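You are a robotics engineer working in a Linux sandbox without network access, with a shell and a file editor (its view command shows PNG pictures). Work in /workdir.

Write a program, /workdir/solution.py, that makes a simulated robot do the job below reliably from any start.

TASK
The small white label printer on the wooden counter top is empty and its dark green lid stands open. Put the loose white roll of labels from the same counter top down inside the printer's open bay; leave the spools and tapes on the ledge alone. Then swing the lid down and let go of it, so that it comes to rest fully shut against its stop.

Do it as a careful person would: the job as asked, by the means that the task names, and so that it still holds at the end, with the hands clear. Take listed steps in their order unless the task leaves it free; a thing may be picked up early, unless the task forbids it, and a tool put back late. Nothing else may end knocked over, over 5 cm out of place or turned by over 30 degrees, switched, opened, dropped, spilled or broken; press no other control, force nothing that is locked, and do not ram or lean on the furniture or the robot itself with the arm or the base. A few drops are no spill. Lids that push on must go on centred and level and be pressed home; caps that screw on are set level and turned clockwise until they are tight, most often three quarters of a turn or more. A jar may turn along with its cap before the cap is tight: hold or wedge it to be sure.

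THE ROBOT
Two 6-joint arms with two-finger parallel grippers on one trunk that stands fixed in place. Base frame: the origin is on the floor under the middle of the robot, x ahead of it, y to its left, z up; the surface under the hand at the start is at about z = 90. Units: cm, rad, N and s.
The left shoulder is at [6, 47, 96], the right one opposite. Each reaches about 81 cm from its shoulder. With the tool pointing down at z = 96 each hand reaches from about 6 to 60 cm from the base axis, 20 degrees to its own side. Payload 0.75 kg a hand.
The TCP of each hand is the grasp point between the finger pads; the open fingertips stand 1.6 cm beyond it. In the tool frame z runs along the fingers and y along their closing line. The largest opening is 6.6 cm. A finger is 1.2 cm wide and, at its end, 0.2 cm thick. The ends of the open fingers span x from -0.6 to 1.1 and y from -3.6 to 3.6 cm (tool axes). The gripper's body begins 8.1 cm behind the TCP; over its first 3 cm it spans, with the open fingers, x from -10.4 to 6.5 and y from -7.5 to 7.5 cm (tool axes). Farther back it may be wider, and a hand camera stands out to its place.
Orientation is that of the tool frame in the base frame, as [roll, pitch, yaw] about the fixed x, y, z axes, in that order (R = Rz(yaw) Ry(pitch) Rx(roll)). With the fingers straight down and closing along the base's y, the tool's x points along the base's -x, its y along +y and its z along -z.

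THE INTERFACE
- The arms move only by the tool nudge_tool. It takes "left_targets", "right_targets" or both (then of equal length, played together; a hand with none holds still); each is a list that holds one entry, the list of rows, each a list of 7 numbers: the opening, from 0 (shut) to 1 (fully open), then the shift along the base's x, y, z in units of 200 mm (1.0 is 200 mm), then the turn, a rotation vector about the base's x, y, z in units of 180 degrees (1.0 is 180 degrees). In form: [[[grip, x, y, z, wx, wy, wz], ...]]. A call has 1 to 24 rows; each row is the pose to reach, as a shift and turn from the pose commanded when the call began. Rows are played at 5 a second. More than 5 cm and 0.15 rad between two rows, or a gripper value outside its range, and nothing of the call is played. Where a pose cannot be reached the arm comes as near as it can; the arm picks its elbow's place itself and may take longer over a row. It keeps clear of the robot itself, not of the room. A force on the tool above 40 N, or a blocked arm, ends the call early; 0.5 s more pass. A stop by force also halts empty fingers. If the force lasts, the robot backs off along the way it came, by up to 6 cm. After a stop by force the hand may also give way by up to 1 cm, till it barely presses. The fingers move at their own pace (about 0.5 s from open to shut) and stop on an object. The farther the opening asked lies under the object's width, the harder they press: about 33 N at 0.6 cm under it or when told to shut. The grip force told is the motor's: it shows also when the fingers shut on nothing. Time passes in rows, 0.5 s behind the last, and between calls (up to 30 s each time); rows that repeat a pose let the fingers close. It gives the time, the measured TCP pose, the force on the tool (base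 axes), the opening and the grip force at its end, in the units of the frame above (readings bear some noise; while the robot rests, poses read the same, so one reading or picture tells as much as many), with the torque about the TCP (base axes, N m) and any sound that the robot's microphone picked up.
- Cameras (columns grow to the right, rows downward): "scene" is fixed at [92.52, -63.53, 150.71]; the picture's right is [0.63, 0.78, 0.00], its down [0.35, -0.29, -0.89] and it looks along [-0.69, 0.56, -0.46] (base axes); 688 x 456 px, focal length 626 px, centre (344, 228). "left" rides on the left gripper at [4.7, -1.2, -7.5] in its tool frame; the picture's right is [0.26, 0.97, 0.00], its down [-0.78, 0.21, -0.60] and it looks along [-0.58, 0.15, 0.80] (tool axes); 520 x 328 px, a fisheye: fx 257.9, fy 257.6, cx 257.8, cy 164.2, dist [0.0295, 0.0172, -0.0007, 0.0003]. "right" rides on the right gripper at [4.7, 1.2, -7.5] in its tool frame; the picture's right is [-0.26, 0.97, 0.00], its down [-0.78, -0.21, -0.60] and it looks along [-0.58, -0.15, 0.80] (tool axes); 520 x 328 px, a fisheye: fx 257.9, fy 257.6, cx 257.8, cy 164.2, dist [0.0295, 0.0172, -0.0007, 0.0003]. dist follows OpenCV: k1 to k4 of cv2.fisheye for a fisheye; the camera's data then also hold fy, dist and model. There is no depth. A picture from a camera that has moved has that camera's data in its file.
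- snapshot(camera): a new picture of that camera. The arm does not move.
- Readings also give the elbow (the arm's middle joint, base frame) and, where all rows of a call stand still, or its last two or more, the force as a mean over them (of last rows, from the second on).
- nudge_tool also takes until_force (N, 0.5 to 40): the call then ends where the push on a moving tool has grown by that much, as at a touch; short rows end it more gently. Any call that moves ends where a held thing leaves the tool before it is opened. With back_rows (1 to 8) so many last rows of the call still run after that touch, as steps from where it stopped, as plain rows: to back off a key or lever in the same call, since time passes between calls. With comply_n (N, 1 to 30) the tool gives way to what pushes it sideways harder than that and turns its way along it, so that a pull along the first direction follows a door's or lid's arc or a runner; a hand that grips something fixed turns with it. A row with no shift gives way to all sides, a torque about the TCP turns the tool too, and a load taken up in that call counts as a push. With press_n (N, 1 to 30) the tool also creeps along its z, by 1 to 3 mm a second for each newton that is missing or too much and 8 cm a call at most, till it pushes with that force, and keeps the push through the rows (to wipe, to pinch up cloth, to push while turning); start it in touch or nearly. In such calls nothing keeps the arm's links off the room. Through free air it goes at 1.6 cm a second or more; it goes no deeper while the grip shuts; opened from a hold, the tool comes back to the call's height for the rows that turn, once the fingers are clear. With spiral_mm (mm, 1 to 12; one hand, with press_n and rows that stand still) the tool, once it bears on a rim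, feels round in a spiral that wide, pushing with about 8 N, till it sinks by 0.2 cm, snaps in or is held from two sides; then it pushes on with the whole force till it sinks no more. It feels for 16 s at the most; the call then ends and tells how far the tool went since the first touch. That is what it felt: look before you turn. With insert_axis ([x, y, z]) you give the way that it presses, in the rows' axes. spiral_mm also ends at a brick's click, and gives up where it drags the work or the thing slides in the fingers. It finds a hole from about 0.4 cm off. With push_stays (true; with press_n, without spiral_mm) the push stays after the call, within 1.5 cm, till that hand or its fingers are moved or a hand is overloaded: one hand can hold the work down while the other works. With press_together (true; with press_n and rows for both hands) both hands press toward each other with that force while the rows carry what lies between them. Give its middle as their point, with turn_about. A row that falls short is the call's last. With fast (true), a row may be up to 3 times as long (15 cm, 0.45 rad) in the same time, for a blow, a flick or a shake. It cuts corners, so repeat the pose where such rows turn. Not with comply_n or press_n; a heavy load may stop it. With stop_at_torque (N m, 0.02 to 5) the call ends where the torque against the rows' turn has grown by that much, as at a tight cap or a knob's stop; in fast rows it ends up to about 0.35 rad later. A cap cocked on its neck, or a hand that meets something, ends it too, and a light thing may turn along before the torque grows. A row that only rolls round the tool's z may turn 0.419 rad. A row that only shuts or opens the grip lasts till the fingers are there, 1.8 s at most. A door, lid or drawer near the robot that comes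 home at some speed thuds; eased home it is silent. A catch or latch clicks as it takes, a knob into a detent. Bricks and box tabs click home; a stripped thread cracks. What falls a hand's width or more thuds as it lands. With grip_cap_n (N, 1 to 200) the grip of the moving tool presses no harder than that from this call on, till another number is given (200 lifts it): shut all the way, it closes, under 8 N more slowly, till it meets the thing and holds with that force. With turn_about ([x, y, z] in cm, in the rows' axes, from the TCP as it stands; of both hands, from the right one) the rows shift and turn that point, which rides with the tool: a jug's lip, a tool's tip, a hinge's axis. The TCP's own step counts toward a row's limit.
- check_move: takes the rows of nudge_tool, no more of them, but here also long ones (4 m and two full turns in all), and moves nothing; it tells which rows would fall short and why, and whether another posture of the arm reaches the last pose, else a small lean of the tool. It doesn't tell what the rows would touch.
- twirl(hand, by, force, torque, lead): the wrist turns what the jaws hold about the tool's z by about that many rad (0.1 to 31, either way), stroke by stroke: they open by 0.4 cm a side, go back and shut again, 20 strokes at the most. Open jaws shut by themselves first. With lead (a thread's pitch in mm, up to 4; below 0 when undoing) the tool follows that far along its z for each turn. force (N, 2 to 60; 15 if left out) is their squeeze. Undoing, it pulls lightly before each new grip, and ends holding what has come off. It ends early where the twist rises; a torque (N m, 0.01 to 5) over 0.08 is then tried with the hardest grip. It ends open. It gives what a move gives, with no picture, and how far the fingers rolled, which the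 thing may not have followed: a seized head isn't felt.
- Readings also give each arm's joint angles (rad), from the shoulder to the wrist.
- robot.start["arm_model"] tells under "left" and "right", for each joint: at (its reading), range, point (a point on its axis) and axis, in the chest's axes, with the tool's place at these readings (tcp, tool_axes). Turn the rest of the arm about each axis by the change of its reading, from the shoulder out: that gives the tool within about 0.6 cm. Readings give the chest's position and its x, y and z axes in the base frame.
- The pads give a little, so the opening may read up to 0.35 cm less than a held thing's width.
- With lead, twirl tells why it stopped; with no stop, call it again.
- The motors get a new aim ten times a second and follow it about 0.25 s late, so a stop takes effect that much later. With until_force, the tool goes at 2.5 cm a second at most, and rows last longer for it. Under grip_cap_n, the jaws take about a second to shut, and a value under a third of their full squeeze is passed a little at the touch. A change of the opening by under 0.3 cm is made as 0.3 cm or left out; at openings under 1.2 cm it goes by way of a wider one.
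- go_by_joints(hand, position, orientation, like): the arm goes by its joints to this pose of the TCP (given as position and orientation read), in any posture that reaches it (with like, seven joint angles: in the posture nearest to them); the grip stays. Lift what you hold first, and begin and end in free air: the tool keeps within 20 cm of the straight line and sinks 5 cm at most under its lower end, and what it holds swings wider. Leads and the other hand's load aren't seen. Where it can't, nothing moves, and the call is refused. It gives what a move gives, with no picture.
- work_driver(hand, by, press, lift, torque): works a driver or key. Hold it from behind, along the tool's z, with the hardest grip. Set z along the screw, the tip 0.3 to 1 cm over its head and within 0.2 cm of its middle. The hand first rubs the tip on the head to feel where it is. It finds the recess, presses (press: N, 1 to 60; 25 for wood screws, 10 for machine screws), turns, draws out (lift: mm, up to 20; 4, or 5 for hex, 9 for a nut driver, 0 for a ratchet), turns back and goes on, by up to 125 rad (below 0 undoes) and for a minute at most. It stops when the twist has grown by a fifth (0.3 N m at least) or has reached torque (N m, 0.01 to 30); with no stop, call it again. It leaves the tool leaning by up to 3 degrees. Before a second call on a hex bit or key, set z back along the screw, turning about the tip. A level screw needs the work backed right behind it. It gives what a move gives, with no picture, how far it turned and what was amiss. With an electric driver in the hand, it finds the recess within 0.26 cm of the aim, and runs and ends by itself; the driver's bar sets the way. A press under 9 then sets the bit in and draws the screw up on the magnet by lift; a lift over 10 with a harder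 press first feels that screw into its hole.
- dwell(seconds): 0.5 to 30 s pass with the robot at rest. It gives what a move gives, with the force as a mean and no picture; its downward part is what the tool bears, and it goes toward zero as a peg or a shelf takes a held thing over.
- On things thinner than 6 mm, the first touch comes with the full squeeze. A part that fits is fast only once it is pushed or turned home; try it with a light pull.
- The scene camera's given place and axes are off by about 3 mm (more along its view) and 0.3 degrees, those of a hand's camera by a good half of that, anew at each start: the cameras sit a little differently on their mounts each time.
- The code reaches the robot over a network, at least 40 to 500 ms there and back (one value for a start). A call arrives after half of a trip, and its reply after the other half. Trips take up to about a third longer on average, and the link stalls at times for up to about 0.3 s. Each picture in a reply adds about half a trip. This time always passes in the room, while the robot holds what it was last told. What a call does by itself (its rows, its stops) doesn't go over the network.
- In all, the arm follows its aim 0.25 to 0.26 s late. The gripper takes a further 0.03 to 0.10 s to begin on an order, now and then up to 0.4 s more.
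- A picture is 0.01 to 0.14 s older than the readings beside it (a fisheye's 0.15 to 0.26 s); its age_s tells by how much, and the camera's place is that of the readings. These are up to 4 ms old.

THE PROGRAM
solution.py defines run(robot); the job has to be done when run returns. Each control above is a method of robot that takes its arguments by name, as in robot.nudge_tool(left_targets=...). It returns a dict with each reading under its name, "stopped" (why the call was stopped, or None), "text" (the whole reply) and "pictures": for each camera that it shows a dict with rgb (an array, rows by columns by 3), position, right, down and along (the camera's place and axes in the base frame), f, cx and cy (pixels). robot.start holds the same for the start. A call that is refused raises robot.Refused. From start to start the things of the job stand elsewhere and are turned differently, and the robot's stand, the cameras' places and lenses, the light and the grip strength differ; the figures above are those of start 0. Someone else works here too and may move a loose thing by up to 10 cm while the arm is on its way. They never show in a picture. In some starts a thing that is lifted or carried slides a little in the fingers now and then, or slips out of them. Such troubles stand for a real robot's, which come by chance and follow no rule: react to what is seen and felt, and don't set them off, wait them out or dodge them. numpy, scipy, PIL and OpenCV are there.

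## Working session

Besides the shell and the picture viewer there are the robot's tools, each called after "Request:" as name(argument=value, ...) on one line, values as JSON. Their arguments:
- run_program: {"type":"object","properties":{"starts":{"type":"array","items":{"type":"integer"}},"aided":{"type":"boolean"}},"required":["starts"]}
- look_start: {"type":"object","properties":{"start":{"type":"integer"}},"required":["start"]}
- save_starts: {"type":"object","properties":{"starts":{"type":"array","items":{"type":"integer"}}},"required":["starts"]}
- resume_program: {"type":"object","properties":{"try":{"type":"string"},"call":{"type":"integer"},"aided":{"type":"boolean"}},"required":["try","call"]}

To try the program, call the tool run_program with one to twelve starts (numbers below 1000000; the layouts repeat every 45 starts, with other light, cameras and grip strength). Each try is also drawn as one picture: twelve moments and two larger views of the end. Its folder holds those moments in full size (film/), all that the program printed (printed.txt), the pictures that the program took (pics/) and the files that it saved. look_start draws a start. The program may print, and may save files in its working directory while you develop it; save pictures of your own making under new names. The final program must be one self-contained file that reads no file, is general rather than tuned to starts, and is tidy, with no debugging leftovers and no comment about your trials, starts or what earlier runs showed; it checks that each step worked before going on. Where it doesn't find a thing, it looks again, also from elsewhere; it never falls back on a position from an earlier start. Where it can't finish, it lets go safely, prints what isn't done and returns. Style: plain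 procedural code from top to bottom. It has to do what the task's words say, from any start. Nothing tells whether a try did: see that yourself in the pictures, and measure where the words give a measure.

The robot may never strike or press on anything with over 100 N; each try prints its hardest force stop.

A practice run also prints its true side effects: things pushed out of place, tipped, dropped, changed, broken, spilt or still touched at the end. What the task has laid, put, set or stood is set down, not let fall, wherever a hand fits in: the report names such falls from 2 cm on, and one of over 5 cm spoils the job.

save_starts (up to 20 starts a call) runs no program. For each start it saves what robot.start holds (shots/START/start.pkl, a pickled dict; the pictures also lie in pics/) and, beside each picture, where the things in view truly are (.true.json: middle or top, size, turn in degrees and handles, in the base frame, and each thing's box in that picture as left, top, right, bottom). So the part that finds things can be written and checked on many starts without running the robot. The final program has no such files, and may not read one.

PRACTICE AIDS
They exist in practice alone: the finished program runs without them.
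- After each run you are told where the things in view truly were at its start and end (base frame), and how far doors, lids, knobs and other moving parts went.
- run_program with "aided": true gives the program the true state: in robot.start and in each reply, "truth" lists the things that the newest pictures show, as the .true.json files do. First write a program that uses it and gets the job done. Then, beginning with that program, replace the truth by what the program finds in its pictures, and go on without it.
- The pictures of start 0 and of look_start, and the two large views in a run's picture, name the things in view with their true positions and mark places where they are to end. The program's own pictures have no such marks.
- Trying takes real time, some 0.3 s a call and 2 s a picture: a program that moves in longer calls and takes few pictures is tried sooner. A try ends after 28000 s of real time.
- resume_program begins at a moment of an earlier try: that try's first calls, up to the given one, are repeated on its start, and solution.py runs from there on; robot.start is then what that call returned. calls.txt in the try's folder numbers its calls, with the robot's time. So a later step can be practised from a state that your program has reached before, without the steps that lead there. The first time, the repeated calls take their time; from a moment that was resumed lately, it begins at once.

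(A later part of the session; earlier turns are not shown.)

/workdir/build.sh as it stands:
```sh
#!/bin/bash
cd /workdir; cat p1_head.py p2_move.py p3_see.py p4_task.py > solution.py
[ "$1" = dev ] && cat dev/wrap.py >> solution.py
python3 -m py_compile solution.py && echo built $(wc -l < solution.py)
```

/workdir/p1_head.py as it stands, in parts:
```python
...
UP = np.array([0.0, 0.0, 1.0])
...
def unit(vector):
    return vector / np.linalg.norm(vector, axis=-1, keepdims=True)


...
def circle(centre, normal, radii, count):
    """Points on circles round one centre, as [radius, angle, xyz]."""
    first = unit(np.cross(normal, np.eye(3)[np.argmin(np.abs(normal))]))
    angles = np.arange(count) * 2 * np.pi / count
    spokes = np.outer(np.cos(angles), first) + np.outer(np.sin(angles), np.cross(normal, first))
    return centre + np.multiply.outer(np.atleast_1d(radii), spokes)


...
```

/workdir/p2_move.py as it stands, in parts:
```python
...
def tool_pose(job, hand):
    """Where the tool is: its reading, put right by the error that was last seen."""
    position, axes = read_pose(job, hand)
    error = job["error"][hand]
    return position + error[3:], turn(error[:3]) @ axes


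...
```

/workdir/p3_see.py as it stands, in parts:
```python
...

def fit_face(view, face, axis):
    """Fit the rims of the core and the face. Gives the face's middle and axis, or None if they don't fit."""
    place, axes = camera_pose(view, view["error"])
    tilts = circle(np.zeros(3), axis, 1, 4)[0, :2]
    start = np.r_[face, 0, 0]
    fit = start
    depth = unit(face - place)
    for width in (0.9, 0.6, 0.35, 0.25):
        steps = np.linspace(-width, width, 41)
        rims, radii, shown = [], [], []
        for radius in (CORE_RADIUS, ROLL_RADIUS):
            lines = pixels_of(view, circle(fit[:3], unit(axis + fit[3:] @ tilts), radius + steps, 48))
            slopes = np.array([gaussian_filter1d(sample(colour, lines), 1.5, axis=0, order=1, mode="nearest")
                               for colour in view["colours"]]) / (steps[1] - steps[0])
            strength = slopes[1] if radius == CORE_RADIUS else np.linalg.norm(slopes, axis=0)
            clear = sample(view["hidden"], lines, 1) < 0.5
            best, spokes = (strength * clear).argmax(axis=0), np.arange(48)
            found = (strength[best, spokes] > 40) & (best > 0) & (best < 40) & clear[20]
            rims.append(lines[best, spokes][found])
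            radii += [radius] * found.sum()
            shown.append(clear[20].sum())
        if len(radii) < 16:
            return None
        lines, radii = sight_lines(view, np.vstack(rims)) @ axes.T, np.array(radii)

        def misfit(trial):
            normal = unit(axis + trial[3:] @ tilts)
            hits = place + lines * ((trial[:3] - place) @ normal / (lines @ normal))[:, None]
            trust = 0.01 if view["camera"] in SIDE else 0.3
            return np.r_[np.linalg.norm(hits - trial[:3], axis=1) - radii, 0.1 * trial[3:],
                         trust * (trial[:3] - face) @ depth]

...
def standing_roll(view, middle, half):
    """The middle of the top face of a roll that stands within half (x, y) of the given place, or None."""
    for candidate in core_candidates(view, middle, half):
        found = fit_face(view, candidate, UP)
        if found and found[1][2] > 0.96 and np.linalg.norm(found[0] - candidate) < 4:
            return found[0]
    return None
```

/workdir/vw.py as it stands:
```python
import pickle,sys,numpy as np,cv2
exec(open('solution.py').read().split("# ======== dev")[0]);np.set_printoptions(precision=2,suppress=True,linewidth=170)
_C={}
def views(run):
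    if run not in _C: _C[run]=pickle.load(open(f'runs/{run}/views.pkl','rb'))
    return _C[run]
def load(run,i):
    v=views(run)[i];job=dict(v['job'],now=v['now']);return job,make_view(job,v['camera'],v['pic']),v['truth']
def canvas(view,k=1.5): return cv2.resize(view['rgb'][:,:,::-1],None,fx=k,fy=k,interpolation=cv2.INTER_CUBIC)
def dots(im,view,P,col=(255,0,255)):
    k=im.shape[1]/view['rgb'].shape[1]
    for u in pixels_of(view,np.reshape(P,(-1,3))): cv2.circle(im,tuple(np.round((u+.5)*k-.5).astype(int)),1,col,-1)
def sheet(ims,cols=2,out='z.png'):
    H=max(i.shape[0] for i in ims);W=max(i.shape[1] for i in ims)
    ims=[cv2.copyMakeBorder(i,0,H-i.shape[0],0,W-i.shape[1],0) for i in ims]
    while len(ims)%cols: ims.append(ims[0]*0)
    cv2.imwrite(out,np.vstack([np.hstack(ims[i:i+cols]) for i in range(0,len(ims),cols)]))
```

```bash
cd /workdir && python3 - <<'EOF'
import pickle,glob,numpy as np
R=[]
for f in sorted(glob.glob('runs/0*/calls.pkl')):
    if f<'runs/009': continue
    for c in pickle.load(open(f,'rb')):
        R.append((c['d'],np.linalg.norm(c['now'][c['hand']+'_wrist_force']),bool(c['now']['stopped']) and 'force' in c['now']['stopped']))
R=np.array(R)
for lo,hi in ((30,45),(45,50),(50,53),(53,55),(55,56),(56,57),(57,57.5),(57.5,58),(58,58.5),(58.5,60)):
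    m=(R[:,0]>=lo)&(R[:,0]<hi);print(lo,hi,m.sum(),np.percentile(R[m,1],[50,90,97,100]).round(),R[m,2].sum())
EOF
sed -n '1,/> shut_lid/p' runs/010_start11/dbg.txt | cut -c1-200; python3 t3.py | tail -30
```

```text
30 45 50 [ 8. 15. 17. 18.] 0.0
45 50 114 [10. 18. 20. 23.] 0.0
50 53 150 [14. 21. 23. 30.] 0.0
53 55 144 [14. 24. 24. 27.] 0.0
55 56 54 [16. 27. 29. 30.] 0.0
56 57 47 [18. 30. 33. 35.] 0.0
57 57.5 20 [25. 32. 33. 35.] 0.0
57.5 58 22 [13. 28. 30. 32.] 0.0
58 58.5 300 [19. 34. 36. 38.] 4.0
58.5 60 98 [15. 32. 34. 38.] 1.0
   0.0  > find_printer
   0.0   look 0 scene T roll [31.7, 26.9, 92.7] 0 lid 97.9 [54.4, 7.0, 99.3]
   0.0   search [48.97  7.15] [-0.16 99.03] 0.67
   0.0  > find_roll
   0.0   look 1 scene T roll [31.7, 26.9, 92.7] 0 lid 97.9 [54.4, 7.0, 99.3]
   0.0   standing_roll [32.34 27.29 95.54]
   0.0  < find_roll [32.34 27.29 95.54]
   0.0  > inspect_printer left
   4.4   gl l [-8.18  5.51 18.33] miss [-0.29  0.32 -0.67] lean 19 d 53.1 F 20 w 6.59 
   6.7   look 2 left T roll [31.7, 26.9, 92.7] 0 lid 97.9 [54.4, 7.0, 99.3]
   6.7   register [ 2.89 -2.41 -2.87] [ 0.76  0.26 -0.06] lid 97.9 share 0.64
   6.7  > pick left [32.34 27.29 95.54]
   9.6   gl l [-21.81  20.49  16.91] miss [ 0.31 -0.66  0.23] lean 18 d 37.1 F 13 w 6.59 
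  10.7   look 3 left T roll [31.7, 26.9, 92.7] 0 lid 97.9 [54.4, 7.0, 99.3]
  10.7   standing_roll [32.36 26.96 95.53]
  12.9   gl l [-18.98  18.58  11.59] miss [-0.24  0.27  0.8 ] lean 19 d 35.3 F 8 w 4.2 
  15.0   look 4 left T roll [31.7, 26.9, 92.7] 0 lid 97.9 [54.4, 7.0, 99.3]
  15.0   standing_roll [32.33 27.04 95.53]
  16.6   gl l [-18.35  18.22   8.44] miss [ 0.02  0.11 -0.  ] lean 18 d 33.9 F 8 w 4.2 
  17.7   look 5 left T roll [31.7, 26.9, 92.7] 0 lid 97.9 [54.4, 7.0, 99.3]
  17.7   standing_roll [32.3  27.06 95.58]
  19.7   gl l [-17.96  17.89   6.56] miss [0.12 0.01 0.02] lean 18 d 33.2 F 8 w 4.2 
  23.6   look 6 left T roll [31.6, 26.6, 92.8] 1 lid 97.9 [54.4, 7.0, 99.3]
  23.6   held [0.27 2.01 0.23] [-0.26 -0.04 -0.96]  centre [-16.8   19.58   2.84] tilt 4 true-est [-0.    0.02 -0.04] w 2.43
  25.4   gl l [-18.45  18.01   6.45] miss [-0.42  0.16 -1.43] lean 16 d 33.5 F 12 w 2.43 
  27.1   !! stopped in row 4 (left hand): the held thing left the tool; the commanded pose is now the measured one [] [0.4, -0.1, 2.1]
  27.1   gl l [-17.93  17.85   7.93] miss [0.1  0.   0.05] lean 18 d 34.0 F 2 w 0.0 STOPPED
  28.2   look 7 left T roll [31.4, 26.7, 92.7] 0 lid 97.9 [54.4, 7.0, 99.3]
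  28.2   SETBACK the roll is not in the fingers
  30.6  gl l [-17.72  17.79  17.19] miss [ 0.21 -0.06 -0.81] lean 17 d 40.9 F 9 w 0.0 
  30.6  > find_roll
  30.6   look 8 scene T roll [31.4, 26.7, 92.7] 0 lid 97.9 [54.4, 7.0, 99.3]
  30.6   standing_roll [32.01 27.09 95.51]
  30.6  < find_roll [32.01 27.09 95.51]
  30.6  > inspect_printer left
  32.8   gl l [-7.97  5.32 19.51] miss [-0.09  0.14  0.51] lean 21 d 53.2 F 23 w 0.0 
  35.5   look 9 left T roll [31.4, 26.7, 92.7] 0 lid 97.9 [54.4, 7.0, 99.3]
  35.5   register [ 2.92 -2.57 -2.62] [ 0.7   0.21 -0.15] lid 97.7 share 0.69
  35.5  > pick left [32.01 27.09 95.51]
  38.4   gl l [-22.24  20.92  16.88] miss [ 0.2  -0.08  0.24] lean 18 d 36.9 F 14 w 6.59 
  39.5   look 10 left T roll [31.4, 26.7, 92.7] 0 lid 97.9 [54.4, 7.0, 99.3]
  39.5   standing_roll [32.04 26.68 95.46]
  41.9   gl l [-19.32  18.01  11.19] miss [-0.26 -0.05  0.47] lean 19 d 35.2 F 7 w 4.2 
  44.0   look 11 left T roll [31.4, 26.7, 92.7] 0 lid 97.9 [54.4, 7.0, 99.3]
  44.0   standing_roll [31.98 26.75 95.48]
  45.6   gl l [-18.75  17.87   8.56] miss [-0.    0.04  0.17] lean 18 d 34.1 F 7 w 4.2 
  46.7   look 12 left T roll [31.4, 26.7, 92.7] 0 lid 97.9 [54.4, 7.0, 99.3]
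  46.7   standing_roll [31.96 26.77 95.5 ]
  48.9   gl l [-18.33  17.54   6.46] miss [ 0.11 -0.06  0.01] lean 18 d 33.1 F 8 w 4.2 
  52.8   look 13 left T roll [31.4, 26.3, 92.8] 1 lid 97.9 [54.4, 7.0, 99.3]
  52.8   held [0.27 2.01 0.21] [-0.27 -0.05 -0.96]  centre [-17.05  19.26   2.85] tilt 4 true-est [ 0.05  0.04 -0.05] w 2.41
  54.6   gl l [-18.63  17.77   6.38] miss [-0.29  0.27 -1.47] lean 16 d 33.4 F 11 w 2.41 
  56.0   gl l [-18.42  17.59   7.66] miss [-0.08  0.09 -0.19] lean 18 d 33.9 F 12 w 2.41 
  57.1   look 14 left T roll [31.4, 26.4, 94.7] 1 lid 97.9 [54.4, 7.0, 99.3]
  57.1   held [0.27 1.99 0.21] [-0.25 -0.05 -0.97]  centre [-17.1   19.29   4.71] tilt 4 true-est [ 0.1   0.11 -0.01] w 2.41
  57.1  > put_in_bay left
  61.1   gl l [-13.29  10.54  17.64] miss [ 0.35 -0.42  0.17] lean 16 d 47.4 F 15 w 2.41 
  63.2   look 15 left T roll [36.2, 19.5, 104.3] 3 lid 97.9 [54.4, 7.0, 99.3]
  63.2   held [0.27 1.99 0.21] [-0.25 -0.05 -0.97] SAME centre [-12.28  12.43  14.38] tilt 0 true-est [ 0.08  0.07 -0.08] w 2.41
  66.9   gl l [-1.42 -0.92 18.34] miss [-0.42  0.57  0.13] lean 26 d 58.0 F 30 w 2.41 
  69.0   look 16 left T roll [48.5, 6.7, 105.0] 10 lid 97.9 [54.4, 7.0, 99.3]
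  69.0   held [0.25 2.01 0.18] [-0.25 -0.04 -0.97]  centre [ 0.15 -0.2  15.01] tilt 12 true-est [-0.05 -0.1  -0.01] w 2.41
  70.8   gl l [-0.92 -1.7  16.31] miss [-0.02 -0.09  0.39] lean 24 d 58.4 F 19 w 2.41 
  73.8   gl l [-0.87 -1.6  12.56] miss [-0.13  0.16 -0.19] lean 19 d 58.3 F 34 w 2.39 
  75.7   gl l [-1.3  -1.77  9.69] miss [ 0.06  0.16 -0.13] lean 15 d 58.4 F 19 w 2.39 
  76.8   look 17 left T roll [47.6, 7.1, 96.6] 3 lid 97.9 [54.4, 7.0, 99.3]
  76.8   held [0.29 1.98 0.17] [-0.26 -0.05 -0.96]  centre [-0.81  0.17  6.62] tilt 1 true-est [ 0.01 -0.07 -0.02] w 2.39
  76.8   > set_down left -0.39 [47.97  7.15 91.3 ]
  78.7    gl l [-1.38 -2.04  7.15] miss [ 0.13 -0.13 -0.99] lean 15 d 57.5 F 27 w 2.39 
  82.7    > let_go left
  86.2     gl l [-1.89 -1.45 10.01] miss [ 0.03  0.06 -0.54] lean 16 d 57.5 F 10 w 3.29 
  87.8     gl l [-2.45 -1.03 16.25] miss [ 0.26 -0.26  0.33] lean 18 d 58.9 F 13 w 3.29 
  87.8  > inspect_printer left
  89.0   gl l [-2.33 -1.15 18.5 ] miss [ 0.11 -0.12  0.5 ] lean 23 d 58.6 F 10 w 3.29 
  90.4   gl l [-7.89  5.24 19.58] miss [-0.01  0.05  0.58] lean 21 d 53.5 F 24 w 3.29 
  92.9   look 18 left T roll [47.5, 7.0, 94.1] 1 lid 98.6 [54.4, 7.0, 99.3]
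  92.9   register [ 2.81 -2.42 -2.78] [ 0.74  0.26 -0.15] lid 98.5 share 0.71
  92.9  > roll_in_bay {}
  92.9   standing_roll [48.26  7.14 96.86]
  92.9  < roll_in_bay True
  92.9  > shut_lid
4 [ 27.34  22.54 122.54] [ 30.05 -47.   115.84]
32 [ 30.03  47.03 115.76] [ 28.03 -21.67 122.52]
['stopped', 'text', 'time', 'left_position', 'left_orientation', 'left_wrist_force', 'left_torque', 'left_gripper_width', 'left_finger_force', 'left_joint angles', 'left_elbow', 'right_position', 'right_orientation', 'right_wrist_force', 'right_torque', 'right_gripper_width', 'right_finger_force', 'right_joint angles', 'right_elbow', 'chest position', 'chest axes', 'pictures', 'arm_model']Traceback (most recent call last):
  File "/workdir/t3.py", line 15, in <module>
    ps=[S.carry_pose(job,hand,held,np.radians(az)*S.SIDE[hand],S.from_printer(job,[0,0,h])) for h in (11.6,8,5,1.3)]
        ~~~~~~~~~~~~^^^^^^^^^^^^^^^^^^^^^^^^^^^^^^^^^^^^^^^^^^^^^^^^^^^^^^^^^^^^^^^^^^^^^^^
TypeError: carry_pose() takes 4 positional arguments but 5 were given
```

```bash
cd /workdir && for d in runs/007* runs/008* runs/009* runs/010*; do echo "== $d"; grep -E "held|left the tool|> pick" $d/dbg.txt | sed -E 's/centre \[[^]]*\]//; s/stopped in row.*/SLIP/' | cut -c1-110 | awk '{printf "%s\n",$0}' | grep -vE "> pick" | sed -E 's/true-est//' | tr -s ' ' | cut -d' ' -f2,4- | cut -c1-48 | paste -sd'|' | fold -w 230; done
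```

```text
== runs/007_start1
30.6 [0.55 2.36 0.11] [-0.28 -0.06 -0.96] tilt 4|37.4 [0.53 2.31 0.04] [-0.28 -0.05 -0.96] tilt 4|43.5 [0.52 2.48 0.17] [-0.26 -0. -0.97] tilt 3 [|51.4 [0.63 2.4 0.11] [-0.2 -0.03 -0.98] tilt 18 |59.5 [0.62 2.37 0.12] [-0.2 -0.04 
-0.98] tilt 11
== runs/008_start0
33.2 [0.43 1.74 0.1 ] [-0.29 0.01 -0.96] tilt 1 |39.6 [0.4 1.79 0.13] [-0.29 0.02 -0.96] tilt 2 [|44.3 [0.43 1.73 0.14] [-0.25 -0.02 -0.97] tilt 3|96.0 [ 0.3 -2.19 0.29] [-0.35 0.04 -0.94] tilt 3|101.4 [ 0.32 -2.24 0.34] [-0.32 0.
03 -0.95] tilt|107.0 [ 0.31 -2.27 0.34] [-0.32 0.03 -0.95] tilt|113.6 [ 0.31 -2.23 0.35] [-0.32 0.04 -0.95] tilt|121.5 [ 0.32 -2.22 0.34] [-0.32 0.03 -0.95] tilt
== runs/008_start2
34.7 [-0.03 2.18 0.19] [-0.27 -0.02 -0.96] tilt |38.6 [-0.07 2.25 0.25] [-0.17 -0.03 -0.99] tilt |43.3 [-0.05 2.22 0.2 ] [-0.17 -0.03 -0.99] tilt |95.3 [ 0.37 -1.86 -0.06] [-0.4 0.02 -0.92] tilt |99.2 [ 0.37 -1.9 -0.01] [-0.38 0.0
2 -0.92] tilt |101.7 [ 0.35 -1.89 0.06] [-0.38 0.02 -0.93] tilt|104.2 [ 0.35 -1.88 -0.02] [-0.37 0.01 -0.93] til|116.5 [ 0.26 -2.01 0.24] [-0.22 0.03 -0.98] tilt
== runs/008_start3
60.3 [0.12 2.1 0.21] [-0.28 -0.03 -0.96] tilt 3 |67.8 [0.13 2.12 0.2 ] [-0.28 -0.03 -0.96] tilt 2|74.7 [0.11 2.12 0.22] [-0.27 -0.03 -0.96] tilt 1|121.0 [0.1 2.05 0.29] [-0.28 -0.03 -0.96] tilt 3|125.7 [0.06 2.07 0.3 ] [-0.27 -0.0
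4 -0.96] tilt |128.6 [0.09 2.07 0.27] [-0.27 -0.04 -0.96] tilt |174.7 [0.09 1.97 0.33] [-0.28 -0.04 -0.96] tilt |179.6 [0.11 2.01 0.35] [-0.22 -0.04 -0.97] tilt |183.8 [0.13 2.01 0.32] [-0.22 -0.04 -0.97] tilt |229.7 [0.16 1.99 0.
38] [-0.25 -0.05 -0.97] tilt |234.4 [0.16 2. 0.32] [-0.25 -0.05 -0.97] tilt 4 |237.3 [0.17 2. 0.35] [-0.25 -0.04 -0.97] tilt 1 |282.3 [0.14 2.01 0.37] [-0.29 -0.05 -0.96] tilt |288.7 [0.17 2.05 0.4 ] [-0.28 -0.05 -0.96] tilt |291.
6 [0.14 2.03 0.38] [-0.27 -0.05 -0.96] tilt |339.6 [0.17 2.06 0.25] [-0.27 -0.03 -0.96] tilt |344.6 [0.14 2.07 0.25] [-0.27 -0.03 -0.96] tilt |347.5 [0.15 2.08 0.26] [-0.27 -0.03 -0.96] tilt |390.9 [0.19 2.11 0.32] [-0.28 -0.03 -0
.96] tilt |398.4 [0.17 2.11 0.32] [-0.28 -0.03 -0.96] tilt |401.3 [0.16 2.1 0.32] [-0.27 -0.03 -0.96] tilt 1
== runs/008_start4
41.2 [0.34 2.42 0.25] [-0.31 -0. -0.95] SAME til|48.0 [0.11 2.12 0.25] [-0.24 -0.04 -0.97] tilt 4|56.0 [0.03 2.24 0.29] [-0.27 -0. -0.96] tilt 2 [|62.6 [0.13 2.12 0.28] [-0.24 -0.04 -0.97] tilt 1|70.2 [-0.02 2.24 0.34] [-0.27 -0.0
1 -0.96] tilt 
== runs/008_start5
33.3 [0.17 2.3 0.32] [-0.23 -0.02 -0.97] tilt 5 |38.2 [0.13 2.32 0.35] [-0.22 -0.03 -0.97] tilt 5|45.6 [0.19 2.28 0.38] [-0.23 -0.02 -0.97] tilt 0|50.7 [0.2 2.29 0.33] [-0.23 -0.02 -0.97] tilt 25|57.5 [0.15 2.28 0.31] [-0.23 -0.02
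 -0.97] tilt 2
== runs/008_start8
68.1 [0.24 1.8 0.31] [-0.27 -0.03 -0.96] tilt 3 |73.8 [0.24 1.87 0.32] [-0.25 -0.03 -0.97] tilt 3|80.9 [0.26 1.81 0.31] [-0.25 -0.02 -0.97] tilt 0|155.4 [ 0.43 -1.98 0.18] [-0.29 0.04 -0.96] tilt|160.9 [ 0.43 -1.98 0.17] [-0.3 0.0
4 -0.95] tilt |165.8 [ 0.43 -1.97 0.14] [-0.29 0.04 -0.96] tilt|170.1 [ 0.45 -2.03 0.16] [-0.28 0.04 -0.96] tilt|192.5 [ 0.38 -2.03 0.11] [-0.25 0.09 -0.96] tilt
== runs/009_start2
51.0 [-0. 2.16 0.16] [-0.25 -0.02 -0.97] tilt 3 |55.3 [-0. 2.16 0.16] [-0.25 -0.02 -0.97] SAME ti|61.2 [-0.1 2.19 0.2 ] [-0.19 -0.03 -0.98] tilt 4|113.8 [ 0.31 -1.84 -0.05] [-0.37 0.02 -0.93] til|118.1 [ 0.33 -1.85 -0.08] [-0.37 0
.02 -0.93] til|124.2 [ 0.33 -1.87 -0.07] [-0.36 0.02 -0.93] til|130.9 [ 0.36 -1.9 -0.05] [-0.36 0.03 -0.93] tilt|137.8 [ 0.35 -1.88 -0.03] [-0.35 0.03 -0.93] til
== runs/009_start3
49.0 [0.12 2.03 0.31] [-0.28 -0.03 -0.96] tilt 3|56.6 [0.19 1.97 0.8 ] [-0.13 0.03 -0.99] tilt 11|63.1 [0.25 1.96 0.94] [-0.22 0.01 -0.98] tilt 5 |122.2 [ 0.47 -2.13 0.2 ] [-0.42 0.04 -0.91] tilt|129.0 [ 0.4 -2.13 0.29] [-0.38 0.0
2 -0.93] tilt |134.9 [ 0.4 -2.13 0.29] [-0.38 0.02 -0.93] SAME |142.6 [ 0.4 -2.2 0.26] [-0.37 0.02 -0.93] tilt 2|153.7 [ 0.38 -2.12 0.22] [-0.37 0.07 -0.93] tilt
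== runs/009_start6
41.0 [0.07 2.14 0.15] [-0.25 -0.03 -0.97] tilt 3|46.8 [0.03 2.17 0.19] [-0.22 -0. -0.97] tilt 4 [|50.6 SLIP|97.1 [0.04 2.08 0.15] [-0.25 -0.01 -0.97] tilt 3|104.5 [0.04 2.08 0.08] [-0.24 -0.02 -0.97] tilt |113.0 [0.04 2.08 0.14] [
-0.24 -0.03 -0.97] tilt |120.5 [0.06 2.06 0.11] [-0.25 -0.02 -0.97] tilt |130.7 [0.03 2.06 0.15] [-0.24 -0.02 -0.97] tilt 
== runs/009_start7
42.2 [0.07 2.26 0.43] [-0.27 -0.04 -0.96] tilt 3|48.4 [0.08 2.25 0.45] [-0.27 -0.04 -0.96] tilt 3|54.5 [-0.06 2.36 0.54] [-0.29 0. -0.96] tilt 2 [|61.8 [0.08 2.27 0.44] [-0.27 -0.03 -0.96] tilt 1|69.9 [0.03 2.2 0.51] [-0.23 -0.08 
-0.97] tilt 12
== runs/009_start8
40.6 [0.3 1.94 0.31] [-0.25 -0.01 -0.97] tilt 3 |46.4 [0.29 1.91 0.27] [-0.26 -0.01 -0.97] tilt 3|52.4 [0.3 1.9 0.35] [-0.25 -0.01 -0.97] tilt 5 [|110.3 [ 0.4 -2.01 0.21] [-0.23 0.04 -0.97] tilt |116.4 [ 0.45 -1.97 0.17] [-0.24 0.
03 -0.97] tilt|124.6 [ 0.65 -1.91 -0.49] [-0.31 0.08 -0.95] til|133.3 [ 0.43 -1.97 0.16] [-0.24 0.04 -0.97] tilt|143.4 [ 0.35 -2.06 0.21] [-0.26 0.01 -0.97] tilt
== runs/009_start9
33.0 [0.19 1.88 0.18] [-0.25 -0.04 -0.97] tilt 4|40.1 [0.15 1.88 0.15] [-0.25 -0.04 -0.97] tilt 4|48.1 [0.16 1.91 0.17] [-0.24 -0.04 -0.97] tilt 0|56.4 [0.13 1.87 0.19] [-0.2 -0.06 -0.98] tilt 30|66.1 [0.07 1.85 0.19] [-0.21 -0.07
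 -0.98] tilt 2
== runs/010_start10
30.1 [0.4 2.01 0.03] [-0.27 -0.03 -0.96] tilt 3 |38.0 [0.27 2.24 0.95] [-0.26 -0.02 -0.97] tilt 4|44.0 [0.24 2.21 0.93] [-0.26 -0.02 -0.97] tilt 0|87.5 [ 0.31 -2.07 0.33] [-0.3 0.04 -0.95] tilt 3|92.4 [ 0.31 -2.09 0.29] [-0.3 0.03
 -0.95] tilt 2|99.5 [ 0.3 -2.08 0.3 ] [-0.3 0.04 -0.95] tilt 3 |104.9 [ 0.27 -2.05 0.3 ] [-0.26 0.05 -0.96] tilt|115.3 [ 0.26 -2.07 0.3 ] [-0.27 0.04 -0.96] tilt
== runs/010_start11
23.6 [0.27 2.01 0.23] [-0.26 -0.04 -0.96] tilt 4|27.1 SLIP|52.8 [0.27 2.01 0.21] [-0.27 -0.05 -0.96] tilt 4|57.1 [0.27 1.99 0.21] [-0.25 -0.05 -0.97] tilt 4|63.2 [0.27 1.99 0.21] [-0.25 -0.05 -0.97] SAME t|69.0 [0.25 2.01 0.18] [-
0.25 -0.04 -0.97] tilt 1|76.8 [0.29 1.98 0.17] [-0.26 -0.05 -0.96] tilt 1
== runs/010_start13
48.0 [0.22 2.03 0.23] [-0.27 -0.03 -0.96] tilt 3|55.6 [0.12 2.14 0.25] [-0.29 -0. -0.96] tilt 1 [|62.6 [0.26 2.02 0.28] [-0.2 -0.04 -0.98] tilt 6 |120.9 [ 0.54 -2.11 0.4 ] [-0.4 0.04 -0.91] tilt |130.3 [ 0.48 -2.26 0.56] [-0.3 0.0
1 -0.95] tilt |133.1 SLIP|174.9 [0.27 2.06 0.29] [-0.27 -0.02 -0.96] tilt |182.4 [0.27 2.03 0.28] [-0.26 -0.02 -0.96] tilt |187.3 [0.26 2.04 0.26] [-0.27 -0.02 -0.96] tilt |250.0 [ 0.52 -2.11 0.48] [-0.4 0.05 -0.92] tilt |258.0 [ 
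0.51 -2.16 0.53] [-0.36 0.02 -0.93] tilt|264.8 [ 0.51 -2.11 0.54] [-0.36 0.02 -0.93] tilt|273.1 [ 0.47 -2.17 0.55] [-0.35 0.02 -0.94] tilt|282.8 [ 0.45 -2.18 0.59] [-0.35 0.01 -0.94] tilt
== runs/010_start15
48.9 [ 0.41 -1.97 0.2 ] [-0.28 0.04 -0.96] tilt |54.6 [ 0.4 -1.97 0.18] [-0.28 0.05 -0.96] tilt 4|59.0 [ 0.43 -1.95 0.23] [-0.27 0.05 -0.96] tilt |64.6 [ 0.44 -1.93 0.13] [-0.29 0.05 -0.96] tilt |76.0 [ 0.44 -1.91 0.11] [-0.3 0.04
 -0.95] tilt 1
== runs/010_start27
25.0 [0.11 2.18 0.25] [-0.25 -0.05 -0.97] tilt 4|29.1 [0.12 2.17 0.26] [-0.25 -0.05 -0.97] tilt 4|34.4 [0.12 2.14 0.21] [-0.26 -0.05 -0.96] tilt 0|84.1 [ 0.42 -1.89 -0.1 ] [-0.32 0.03 -0.95] tilt|93.8 [ 0.43 -1.85 -0.13] [-0.32 0.
03 -0.95] tilt|108.1 [ 0.42 -1.92 -0.12] [-0.3 0.03 -0.95] tilt|111.5 [ 0.44 -1.95 -0.14] [-0.31 0.03 -0.95] til|117.8 [ 0.46 -1.81 -0.12] [-0.25 0.03 -0.97] til
```

```bash
cd /workdir && ls runs/010_start13 runs/010_start13/pics | head -30; cat > tmp1.py <<'EOF'
exec(open('vw.py').read())
r='010_start13'
sheet([canvas(load(r,20)[1],1.3),canvas(load(r,22)[1],1.7),canvas(load(r,19)[1],1.7),canvas(load(r,35)[1],1.7)])
EOF
python3 tmp1.py
```

```text
runs/010_start13:
calls.pkl
calls.txt
dbg.txt
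film
film.png
pics
printed.txt
solution.py
views.pkl

runs/010_start13/pics:
000_left.json
000_left.png
000_right.json
000_right.png
000_scene.json
000_scene.png
001_scene.json
001_scene.png
002_scene.json
002_scene.png
007_left.json
007_left.png
012_left.json
012_left.png
019_left.json
019_left.png
022_scene.json
022_scene.png
```

View /workdir/z.png

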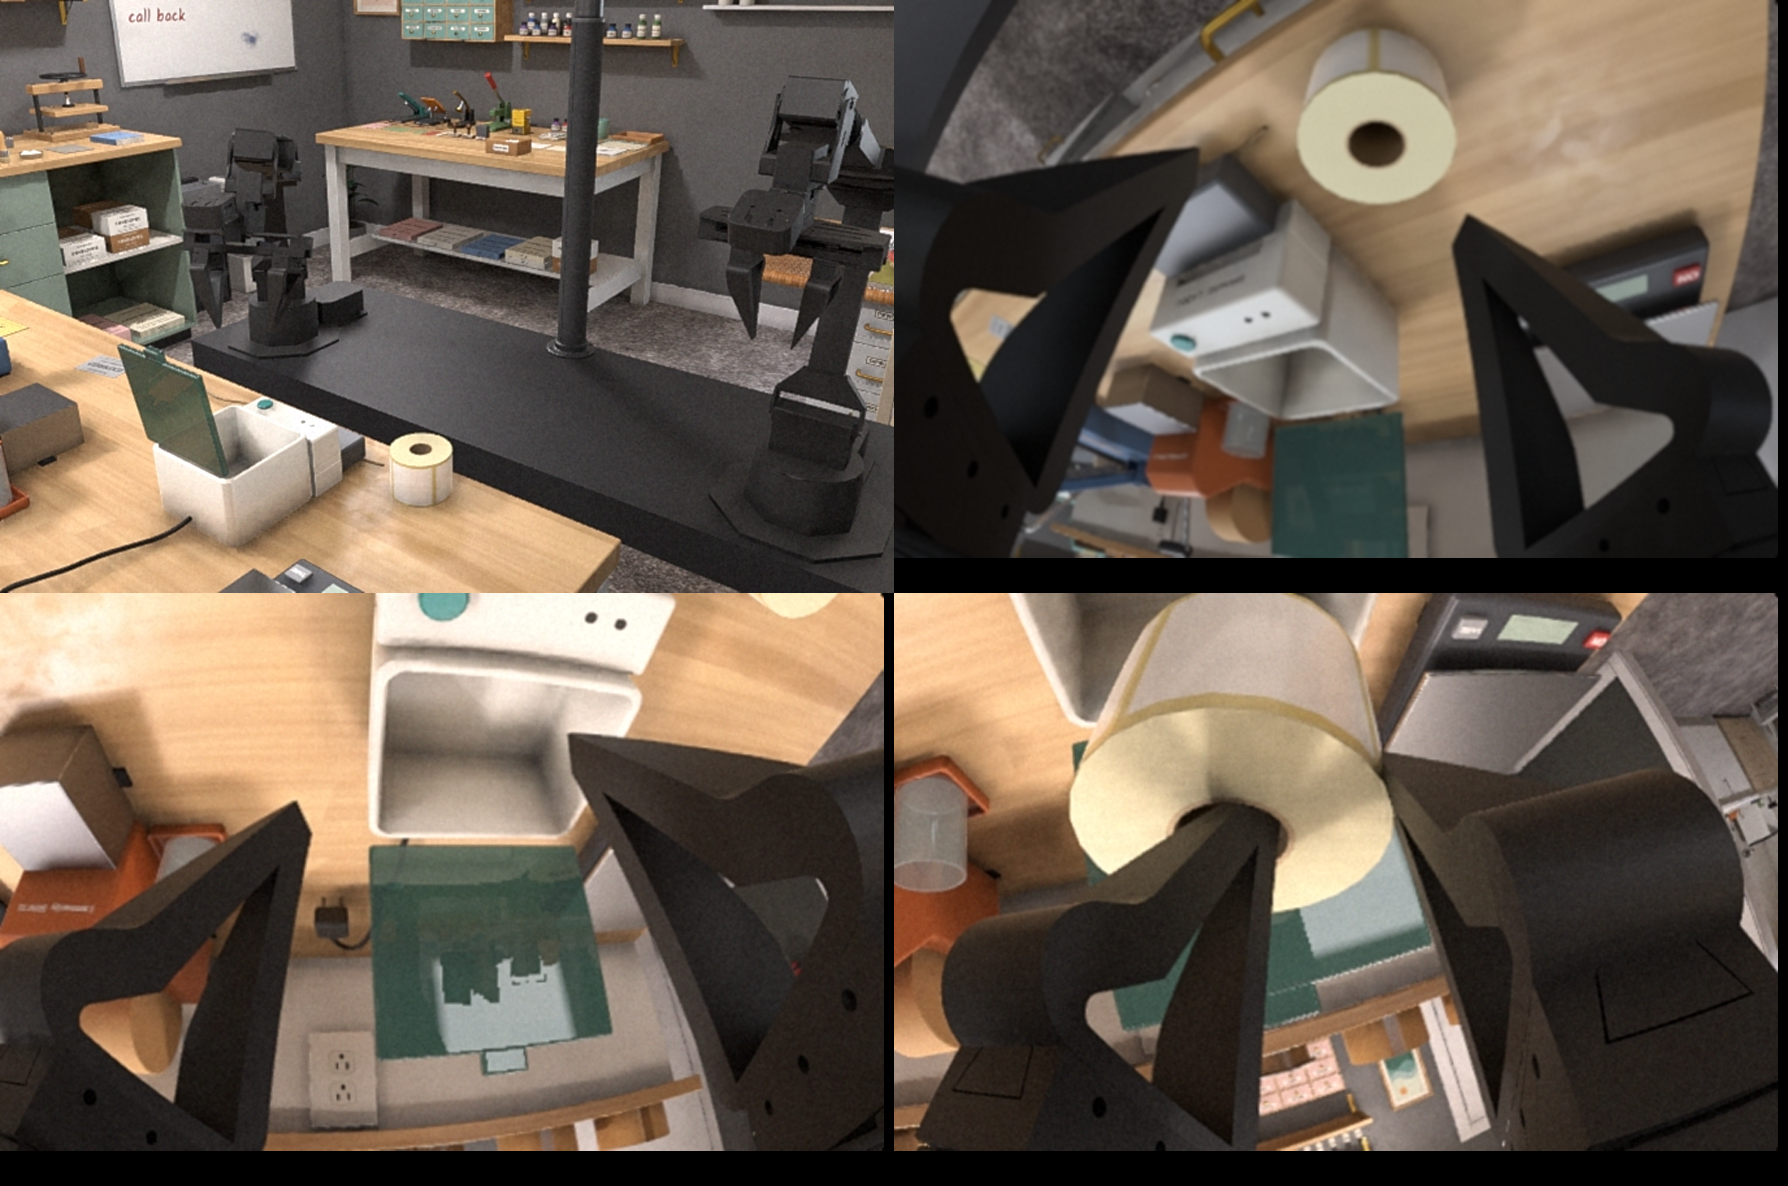

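```bash
cd /workdir
python3 - <<'EOF'
s=open('p3_see.py').read()
s=s.replace('''def fit_face(view, face, axis):
    """Fit the rims of the core and the face. Gives the face's middle and axis, or None if they don't fit."""''','''def fit_face(view, face, axis, widths=(0.9, 0.6, 0.35, 0.25)):
    """Fit the rims of the core and the face, sought within these widths of the last guess.

    Gives the number of rim points that agree (0 if too few do), the face's middle and its axis.
    """''')
s=s.replace("    for width in (0.9, 0.6, 0.35, 0.25):\n        steps = np.linspace","    for width in widths:\n        steps = np.linspace")
s=s.replace('''        if len(radii) < 16:
            return None''','''        if len(radii) < 16:
            return 0, face, axis''')
s=s.replace('''    start = np.r_[face, 0, 0]
    fit = start
''','''    fit = np.r_[face, 0, 0]
''')
s=s.replace('''        return None
    return fit[:3], unit(axis + fit[3:] @ tilts)''','''        return 0, face, axis
    return core + rim, fit[:3], unit(axis + fit[3:] @ tilts)''')
s=s.replace('''        found = fit_face(view, candidate, UP)
        if found and found[1][2] > 0.96 and np.linalg.norm(found[0] - candidate) < 4:
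            return found[0]''','''        agreeing, face, axis = fit_face(view, candidate, UP)
        if agreeing and axis[2] > 0.96 and np.linalg.norm(face - candidate) < 4:
            return face''')
open('p3_see.py','w').write(s)
EOF
./build.sh dev
cat > t4.py <<'EOF'
exec(open('vw.py').read())
import glob,re
for d in sorted(glob.glob('runs/009*')+glob.glob('runs/010*')):
    r=d[5:];L=open(d+'/dbg.txt').read().split('\n')
    for a,b in zip(L,L[1:]):
        if ' held ' in b and 'look' in a:
            i=int(a.split('look')[1].split()[0]);job,v,T=load(r,i);h=v['camera'];p,R=tool_pose(job,h);face,axis=job['held'];out=[]
            for slid in (0,0.5,1.0):
                for w in ((0.3,0.25,0.2),(0.9,0.6,0.35,0.25)):
                    n,f,ax=fit_face(v,p+R@(face-slid*axis),R@axis,w);f=(f-p)@R
                    out.append(f'{n:2d} {f[2]:5.2f} {(ax@R)[0]:5.2f}' if n else ' '*14)
            print(r[4:].ljust(8),f'{i:2d} {face[2]:5.2f} |',' | '.join(out))
EOF
python3 t4.py
```

```text
built 997
start2   10  0.12 | 28  0.17 -0.25 | 28  0.16 -0.25 |                | 28  0.16 -0.25 |                |               
start2   11  0.16 | 23  0.22 -0.19 |                | 20  0.69 -0.25 | 23  0.21 -0.19 |                |               
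start2   12  0.16 | 25  0.21 -0.19 | 24  0.20 -0.19 |                | 24  0.20 -0.19 |                |               
start2   17 -0.03 | 28 -0.04 -0.37 | 26 -0.05 -0.37 | 23  0.78 -0.40 | 20  0.77 -0.43 |                | 20  0.49 -0.58
start2   18 -0.05 | 28 -0.08 -0.37 | 26 -0.08 -0.37 | 21  0.32 -0.41 | 27 -0.07 -0.36 |                |               
start2   19 -0.08 | 28 -0.08 -0.36 | 27 -0.07 -0.36 | 23  0.40 -0.43 | 27 -0.07 -0.36 | 21  1.01 -0.42 |               
start2   20 -0.07 | 27 -0.07 -0.36 | 29 -0.05 -0.36 | 29  0.04 -0.36 | 28 -0.05 -0.36 |                |               
start2   21 -0.05 | 32 -0.04 -0.36 | 30 -0.03 -0.35 | 22  0.43 -0.40 | 29 -0.04 -0.36 |                |               
start3   10  0.23 |                | 27  0.31 -0.28 |                |                |                |               
start3   11  0.31 | 25  0.69 -0.11 | 28  0.80 -0.13 | 32  1.23 -0.29 | 34  1.23 -0.29 | 33  1.23 -0.30 | 33  1.23 -0.29
start3   12  0.80 | 33  0.83 -0.18 | 30  0.94 -0.22 | 31  0.92 -0.23 | 30  1.20 -0.29 | 31  1.21 -0.30 | 32  1.18 -0.30
start3   17  0.24 | 28  0.20 -0.42 | 27  0.20 -0.42 |                | 27  0.20 -0.42 |                |               
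start3   18  0.20 |                | 28  0.29 -0.38 |                | 27  0.29 -0.38 |                |               
start3   19  0.29 |                |                |                |                | 26  0.82 -0.54 |               
start3   20  0.29 | 29  0.27 -0.37 | 29  0.26 -0.37 | 24  0.06 -0.42 | 30  0.26 -0.37 | 21  0.68 -0.48 |               
start3   21  0.26 | 23  0.22 -0.37 | 23  0.22 -0.37 |                | 23  0.22 -0.37 |                |               
start6    6  0.17 | 25  0.15 -0.25 | 25  0.15 -0.25 | 20  0.18 -0.21 | 25  0.14 -0.25 |                | 27  0.17 -0.24
start6    7  0.15 | 22  0.19 -0.22 | 22  0.19 -0.22 | 20  0.83 -0.32 | 22  0.19 -0.22 |                | 22  0.18 -0.23
start6   14  0.06 |                | 28  0.15 -0.25 |                |                |                | 22  1.03 -0.37
start6   15  0.15 | 21  0.17 -0.24 | 21  0.08 -0.24 | 20 -0.08 -0.18 | 20  0.10 -0.24 |                | 20  0.89 -0.36
start6   16  0.08 | 23  0.15 -0.24 | 24  0.14 -0.24 |                | 23  0.15 -0.24 |                |               
start6   17  0.14 | 25  0.13 -0.24 | 23  0.11 -0.25 | 25 -0.09 -0.17 | 23  0.12 -0.24 |                | 20  0.83 -0.38
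start6   18  0.11 | 26  0.14 -0.24 | 27  0.15 -0.24 | 20  0.49 -0.30 | 26  0.14 -0.24 |                |               
start7   10  0.33 | 25  0.43 -0.27 | 22  0.43 -0.27 | 27  1.18 -0.30 | 23  0.44 -0.27 |                |               
start7   11  0.43 | 27  0.44 -0.27 | 24  0.45 -0.27 | 25  0.86 -0.25 | 24  0.45 -0.27 | 21  1.10 -0.38 |               
start7   12  0.45 | 25  0.48 -0.27 | 24  0.54 -0.29 | 26  0.50 -0.29 | 22  0.51 -0.29 |                | 27  1.22 -0.32
start7   13  0.54 | 24  0.44 -0.27 | 24  0.44 -0.27 |                | 24  0.43 -0.27 | 23  1.32 -0.39 | 23  0.60 -0.44
start7   14  0.44 | 22  0.53 -0.22 | 20  0.51 -0.23 | 20  0.93 -0.25 | 23  0.44 -0.23 |                |               
start8    7  0.32 | 32  0.33 -0.25 | 32  0.31 -0.25 |                | 26  0.62 -0.30 |                |               
start8    8  0.31 | 31  0.27 -0.26 | 32  0.27 -0.26 | 29  0.61 -0.28 | 31  0.27 -0.26 |                | 26  0.99 -0.31
start8    9  0.27 | 32  0.35 -0.25 | 31  0.35 -0.25 | 32  0.34 -0.25 | 33  0.35 -0.25 |                | 28  0.95 -0.26
start8   14  0.40 | 31  0.22 -0.24 | 30  0.21 -0.23 | 25  0.63 -0.35 |                |                |               
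start8   15  0.21 | 32  0.17 -0.24 | 34  0.17 -0.24 | 24  0.48 -0.30 | 34  0.17 -0.24 |                |               
start8   16  0.17 | 25  0.19 -0.23 | 25 -0.49 -0.31 | 20  0.59 -0.32 | 25 -0.48 -0.30 | 25  0.37 -0.36 | 28  0.17 -0.23
start8   17 -0.49 | 25 -0.44 -0.31 | 31  0.16 -0.24 | 30  0.16 -0.24 | 30  0.16 -0.24 | 24 -0.38  0.06 |               
start8   18  0.16 | 27  0.22 -0.26 | 28  0.21 -0.26 | 29  0.17 -0.25 | 27  0.21 -0.26 |                | 25  0.31 -0.33
start9    6  0.23 | 20 -0.39 -0.49 | 31  0.18 -0.25 |                |                |                | 27  1.80 -0.40
start9    7  0.18 | 32  0.14 -0.25 | 30  0.15 -0.25 | 25  0.45 -0.26 | 31  0.16 -0.25 | 24  1.00 -0.30 |               
start9    8  0.15 | 30  0.17 -0.24 | 29  0.17 -0.24 | 28  0.19 -0.24 | 29  0.17 -0.24 |                | 22  0.80 -0.33
start9    9  0.17 | 28  0.18 -0.20 | 27  0.19 -0.20 | 23  0.73 -0.29 | 27  0.19 -0.20 | 29  0.99 -0.32 | 22  0.64 -0.38
start9   10  0.19 | 29  0.19 -0.20 | 27  0.19 -0.21 |                | 29  0.19 -0.21 | 22  0.75 -0.31 | 21  0.69 -0.33
start10   6  0.18 | 29  0.05 -0.27 | 31  0.03 -0.27 | 29  0.14 -0.26 | 28  0.04 -0.27 |                | 30  0.02 -0.27
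start10   7  0.03 | 28  0.63 -0.16 | 33  0.95 -0.26 | 30  0.88 -0.26 | 33  0.95 -0.26 | 32  0.94 -0.26 | 31  0.90 -0.26
start10   8  0.95 | 34  0.93 -0.26 | 32  0.93 -0.26 | 32  0.84 -0.26 | 32  0.92 -0.26 | 29  1.15 -0.36 | 32  0.92 -0.26
start10  13  0.35 | 27  0.34 -0.30 | 26  0.33 -0.30 |                | 27  0.33 -0.30 |                |               
start10  14  0.33 | 26  0.30 -0.30 | 26  0.29 -0.30 |                | 25  0.29 -0.30 |                |               
start10  15  0.29 | 26  0.30 -0.30 | 27  0.30 -0.30 | 21  0.63 -0.30 | 28  0.31 -0.30 |                | 26  0.31 -0.30
start10  16  0.30 | 24  0.29 -0.26 | 22  0.30 -0.26 | 28  0.35 -0.22 | 21  0.29 -0.26 |                |               
start10  17  0.30 | 23  0.35 -0.28 | 20  0.30 -0.27 | 23  0.23 -0.30 | 23  0.35 -0.28 |                | 21  0.57 -0.58
start11   6  0.23 | 27  0.22 -0.26 | 27  0.23 -0.26 |                | 26  0.23 -0.26 |                | 26  0.22 -0.26
start11  13  0.27 | 26  0.21 -0.27 | 25  0.21 -0.27 |                | 25  0.20 -0.27 |                | 26  0.21 -0.27
start11  14  0.21 | 27  0.21 -0.25 | 25  0.21 -0.25 | 25  0.18 -0.26 | 25  0.20 -0.25 | 23  0.56 -0.33 | 23  0.17 -0.26
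start11  15  0.21 | 22  0.25 -0.22 |                | 23  0.26 -0.22 |                | 22  0.98 -0.24 |               
start11  16  0.21 | 26  0.18 -0.25 | 22  0.18 -0.25 | 23  0.56 -0.28 | 22  0.18 -0.25 |                | 21  0.16 -0.25
start11  17  0.18 | 25  0.20 -0.25 | 23  0.17 -0.26 | 23  0.47 -0.29 | 24  0.15 -0.26 |                | 24  0.14 -0.27
start13  10  0.21 | 27  0.23 -0.27 | 25  0.23 -0.27 |                | 25  0.22 -0.27 | 25  1.25 -0.34 |               
start13  11  0.23 | 25  0.23 -0.26 | 23  0.25 -0.29 | 24  0.25 -0.26 | 24  0.23 -0.30 |                | 24  0.30 -0.27
start13  12  0.25 | 27  0.29 -0.20 | 25  0.28 -0.20 | 21  0.33 -0.26 | 24  0.29 -0.20 | 23  0.40 -0.29 | 25  0.28 -0.21
start13  17  0.51 | 32  0.40 -0.40 | 33  0.40 -0.40 |                | 32  0.40 -0.41 |                |               
start13  18  0.40 | 32  0.55 -0.30 | 30  0.56 -0.30 |                | 29  0.56 -0.31 |                | 25  0.56 -0.32
start13  25  0.27 | 28  0.29 -0.27 | 28  0.29 -0.27 | 30  0.32 -0.26 | 28  0.29 -0.27 |                | 30  0.33 -0.25
start13  26  0.29 | 31  0.28 -0.26 | 31  0.28 -0.26 | 30  0.29 -0.26 | 30  0.28 -0.26 |                | 30  0.27 -0.27
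start13  27  0.28 | 29  0.27 -0.27 | 27  0.26 -0.27 | 29  0.28 -0.26 | 28  0.27 -0.27 |                |               
start13  32  0.61 |                | 30  0.48 -0.40 | 28  0.91 -0.48 | 31  0.49 -0.40 | 30  1.28 -0.43 |               
start13  33  0.48 | 27  0.54 -0.36 | 28  0.53 -0.36 | 25  0.80 -0.37 | 27  0.54 -0.36 | 27  0.83 -0.48 |               
start13  34  0.53 | 27  0.53 -0.36 | 28  0.54 -0.36 | 29  0.47 -0.39 | 27  0.53 -0.36 |                | 27  0.54 -0.36
start13  35  0.54 | 31  0.58 -0.35 | 30  0.55 -0.35 | 29  0.44 -0.38 | 29  0.55 -0.35 |                | 28  0.54 -0.36
start13  36  0.55 | 29  0.61 -0.35 | 28  0.59 -0.35 | 27  0.48 -0.41 | 29  0.58 -0.35 |                | 20  0.70 -0.62
start15  10  0.32 | 31  0.20 -0.28 | 32  0.20 -0.28 | 31  0.24 -0.27 | 28  0.20 -0.28 |                |               
start15  11  0.20 | 29  0.17 -0.28 | 29  0.18 -0.28 | 33  0.18 -0.28 | 29  0.18 -0.28 | 22  0.54 -0.39 |               
start15  12  0.18 | 30  0.21 -0.28 | 33  0.23 -0.27 | 33  0.22 -0.28 | 34  0.23 -0.27 |                |               
start15  13  0.23 | 30  0.12 -0.29 | 30  0.13 -0.29 | 33  0.12 -0.29 | 31  0.12 -0.29 |                |               
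start15  14  0.13 | 29  0.11 -0.30 | 28  0.11 -0.30 | 25  0.44 -0.39 | 26  0.09 -0.31 |                | 24  0.31 -0.37
start27   6  0.21 | 20  0.56 -0.26 | 24  0.25 -0.25 |                | 23  0.26 -0.25 | 20  0.82 -0.00 |               
start27   7  0.25 | 25  0.26 -0.25 | 24  0.26 -0.25 | 21  0.60 -0.26 | 24  0.26 -0.25 |                | 21  0.86 -0.33
start27   8  0.26 | 24  0.21 -0.26 | 24  0.21 -0.26 | 25  0.32 -0.24 | 24  0.21 -0.26 |                |               
start27  13  0.13 | 23 -0.05 -0.34 | 29 -0.10 -0.32 |                | 27 -0.10 -0.32 |                |               
start27  14 -0.10 | 28 -0.14 -0.32 | 29 -0.13 -0.32 | 24  0.24 -0.37 | 28 -0.14 -0.32 |                |               
start27  15 -0.13 | 28 -0.13 -0.30 | 28 -0.12 -0.30 | 26  0.17 -0.35 | 28 -0.12 -0.30 |                |               
start27  16 -0.12 | 28 -0.14 -0.31 | 27 -0.14 -0.31 | 28 -0.12 -0.31 | 27 -0.15 -0.31 |                |               
start27  17 -0.14 | 26 -0.11 -0.25 | 26 -0.12 -0.25 | 30 -0.12 -0.25 | 27 -0.11 -0.25 | 28  0.12 -0.32 |               
```

```bash
cd /workdir && cat > tmp1.py <<'EOF'
exec(open('vw.py').read())
ims=[]
for r,i in (('009_start3',11),('009_start3',19),('009_start7',10),('009_start8',16),('010_start11',15),('010_start27',17)):
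    job,v,T=load(r,i);h=v['camera'];p,R=tool_pose(job,h);face,axis=job['held']
    im=canvas(v,1.6);m=cv2.resize(v['hidden'],im.shape[1::-1])>.5;im[m]=(im[m]*.7+np.array([70,0,0])).astype(np.uint8)
    f,a=p+R@face,R@axis
    dots(im,v,circle(f,a,[1.28,3.6],48));dots(im,v,circle(f-5.5*a,a,3.6,48),(0,255,0));ims.append(im)
sheet(ims)
EOF
python3 tmp1.py
```

```text
(no output)
```

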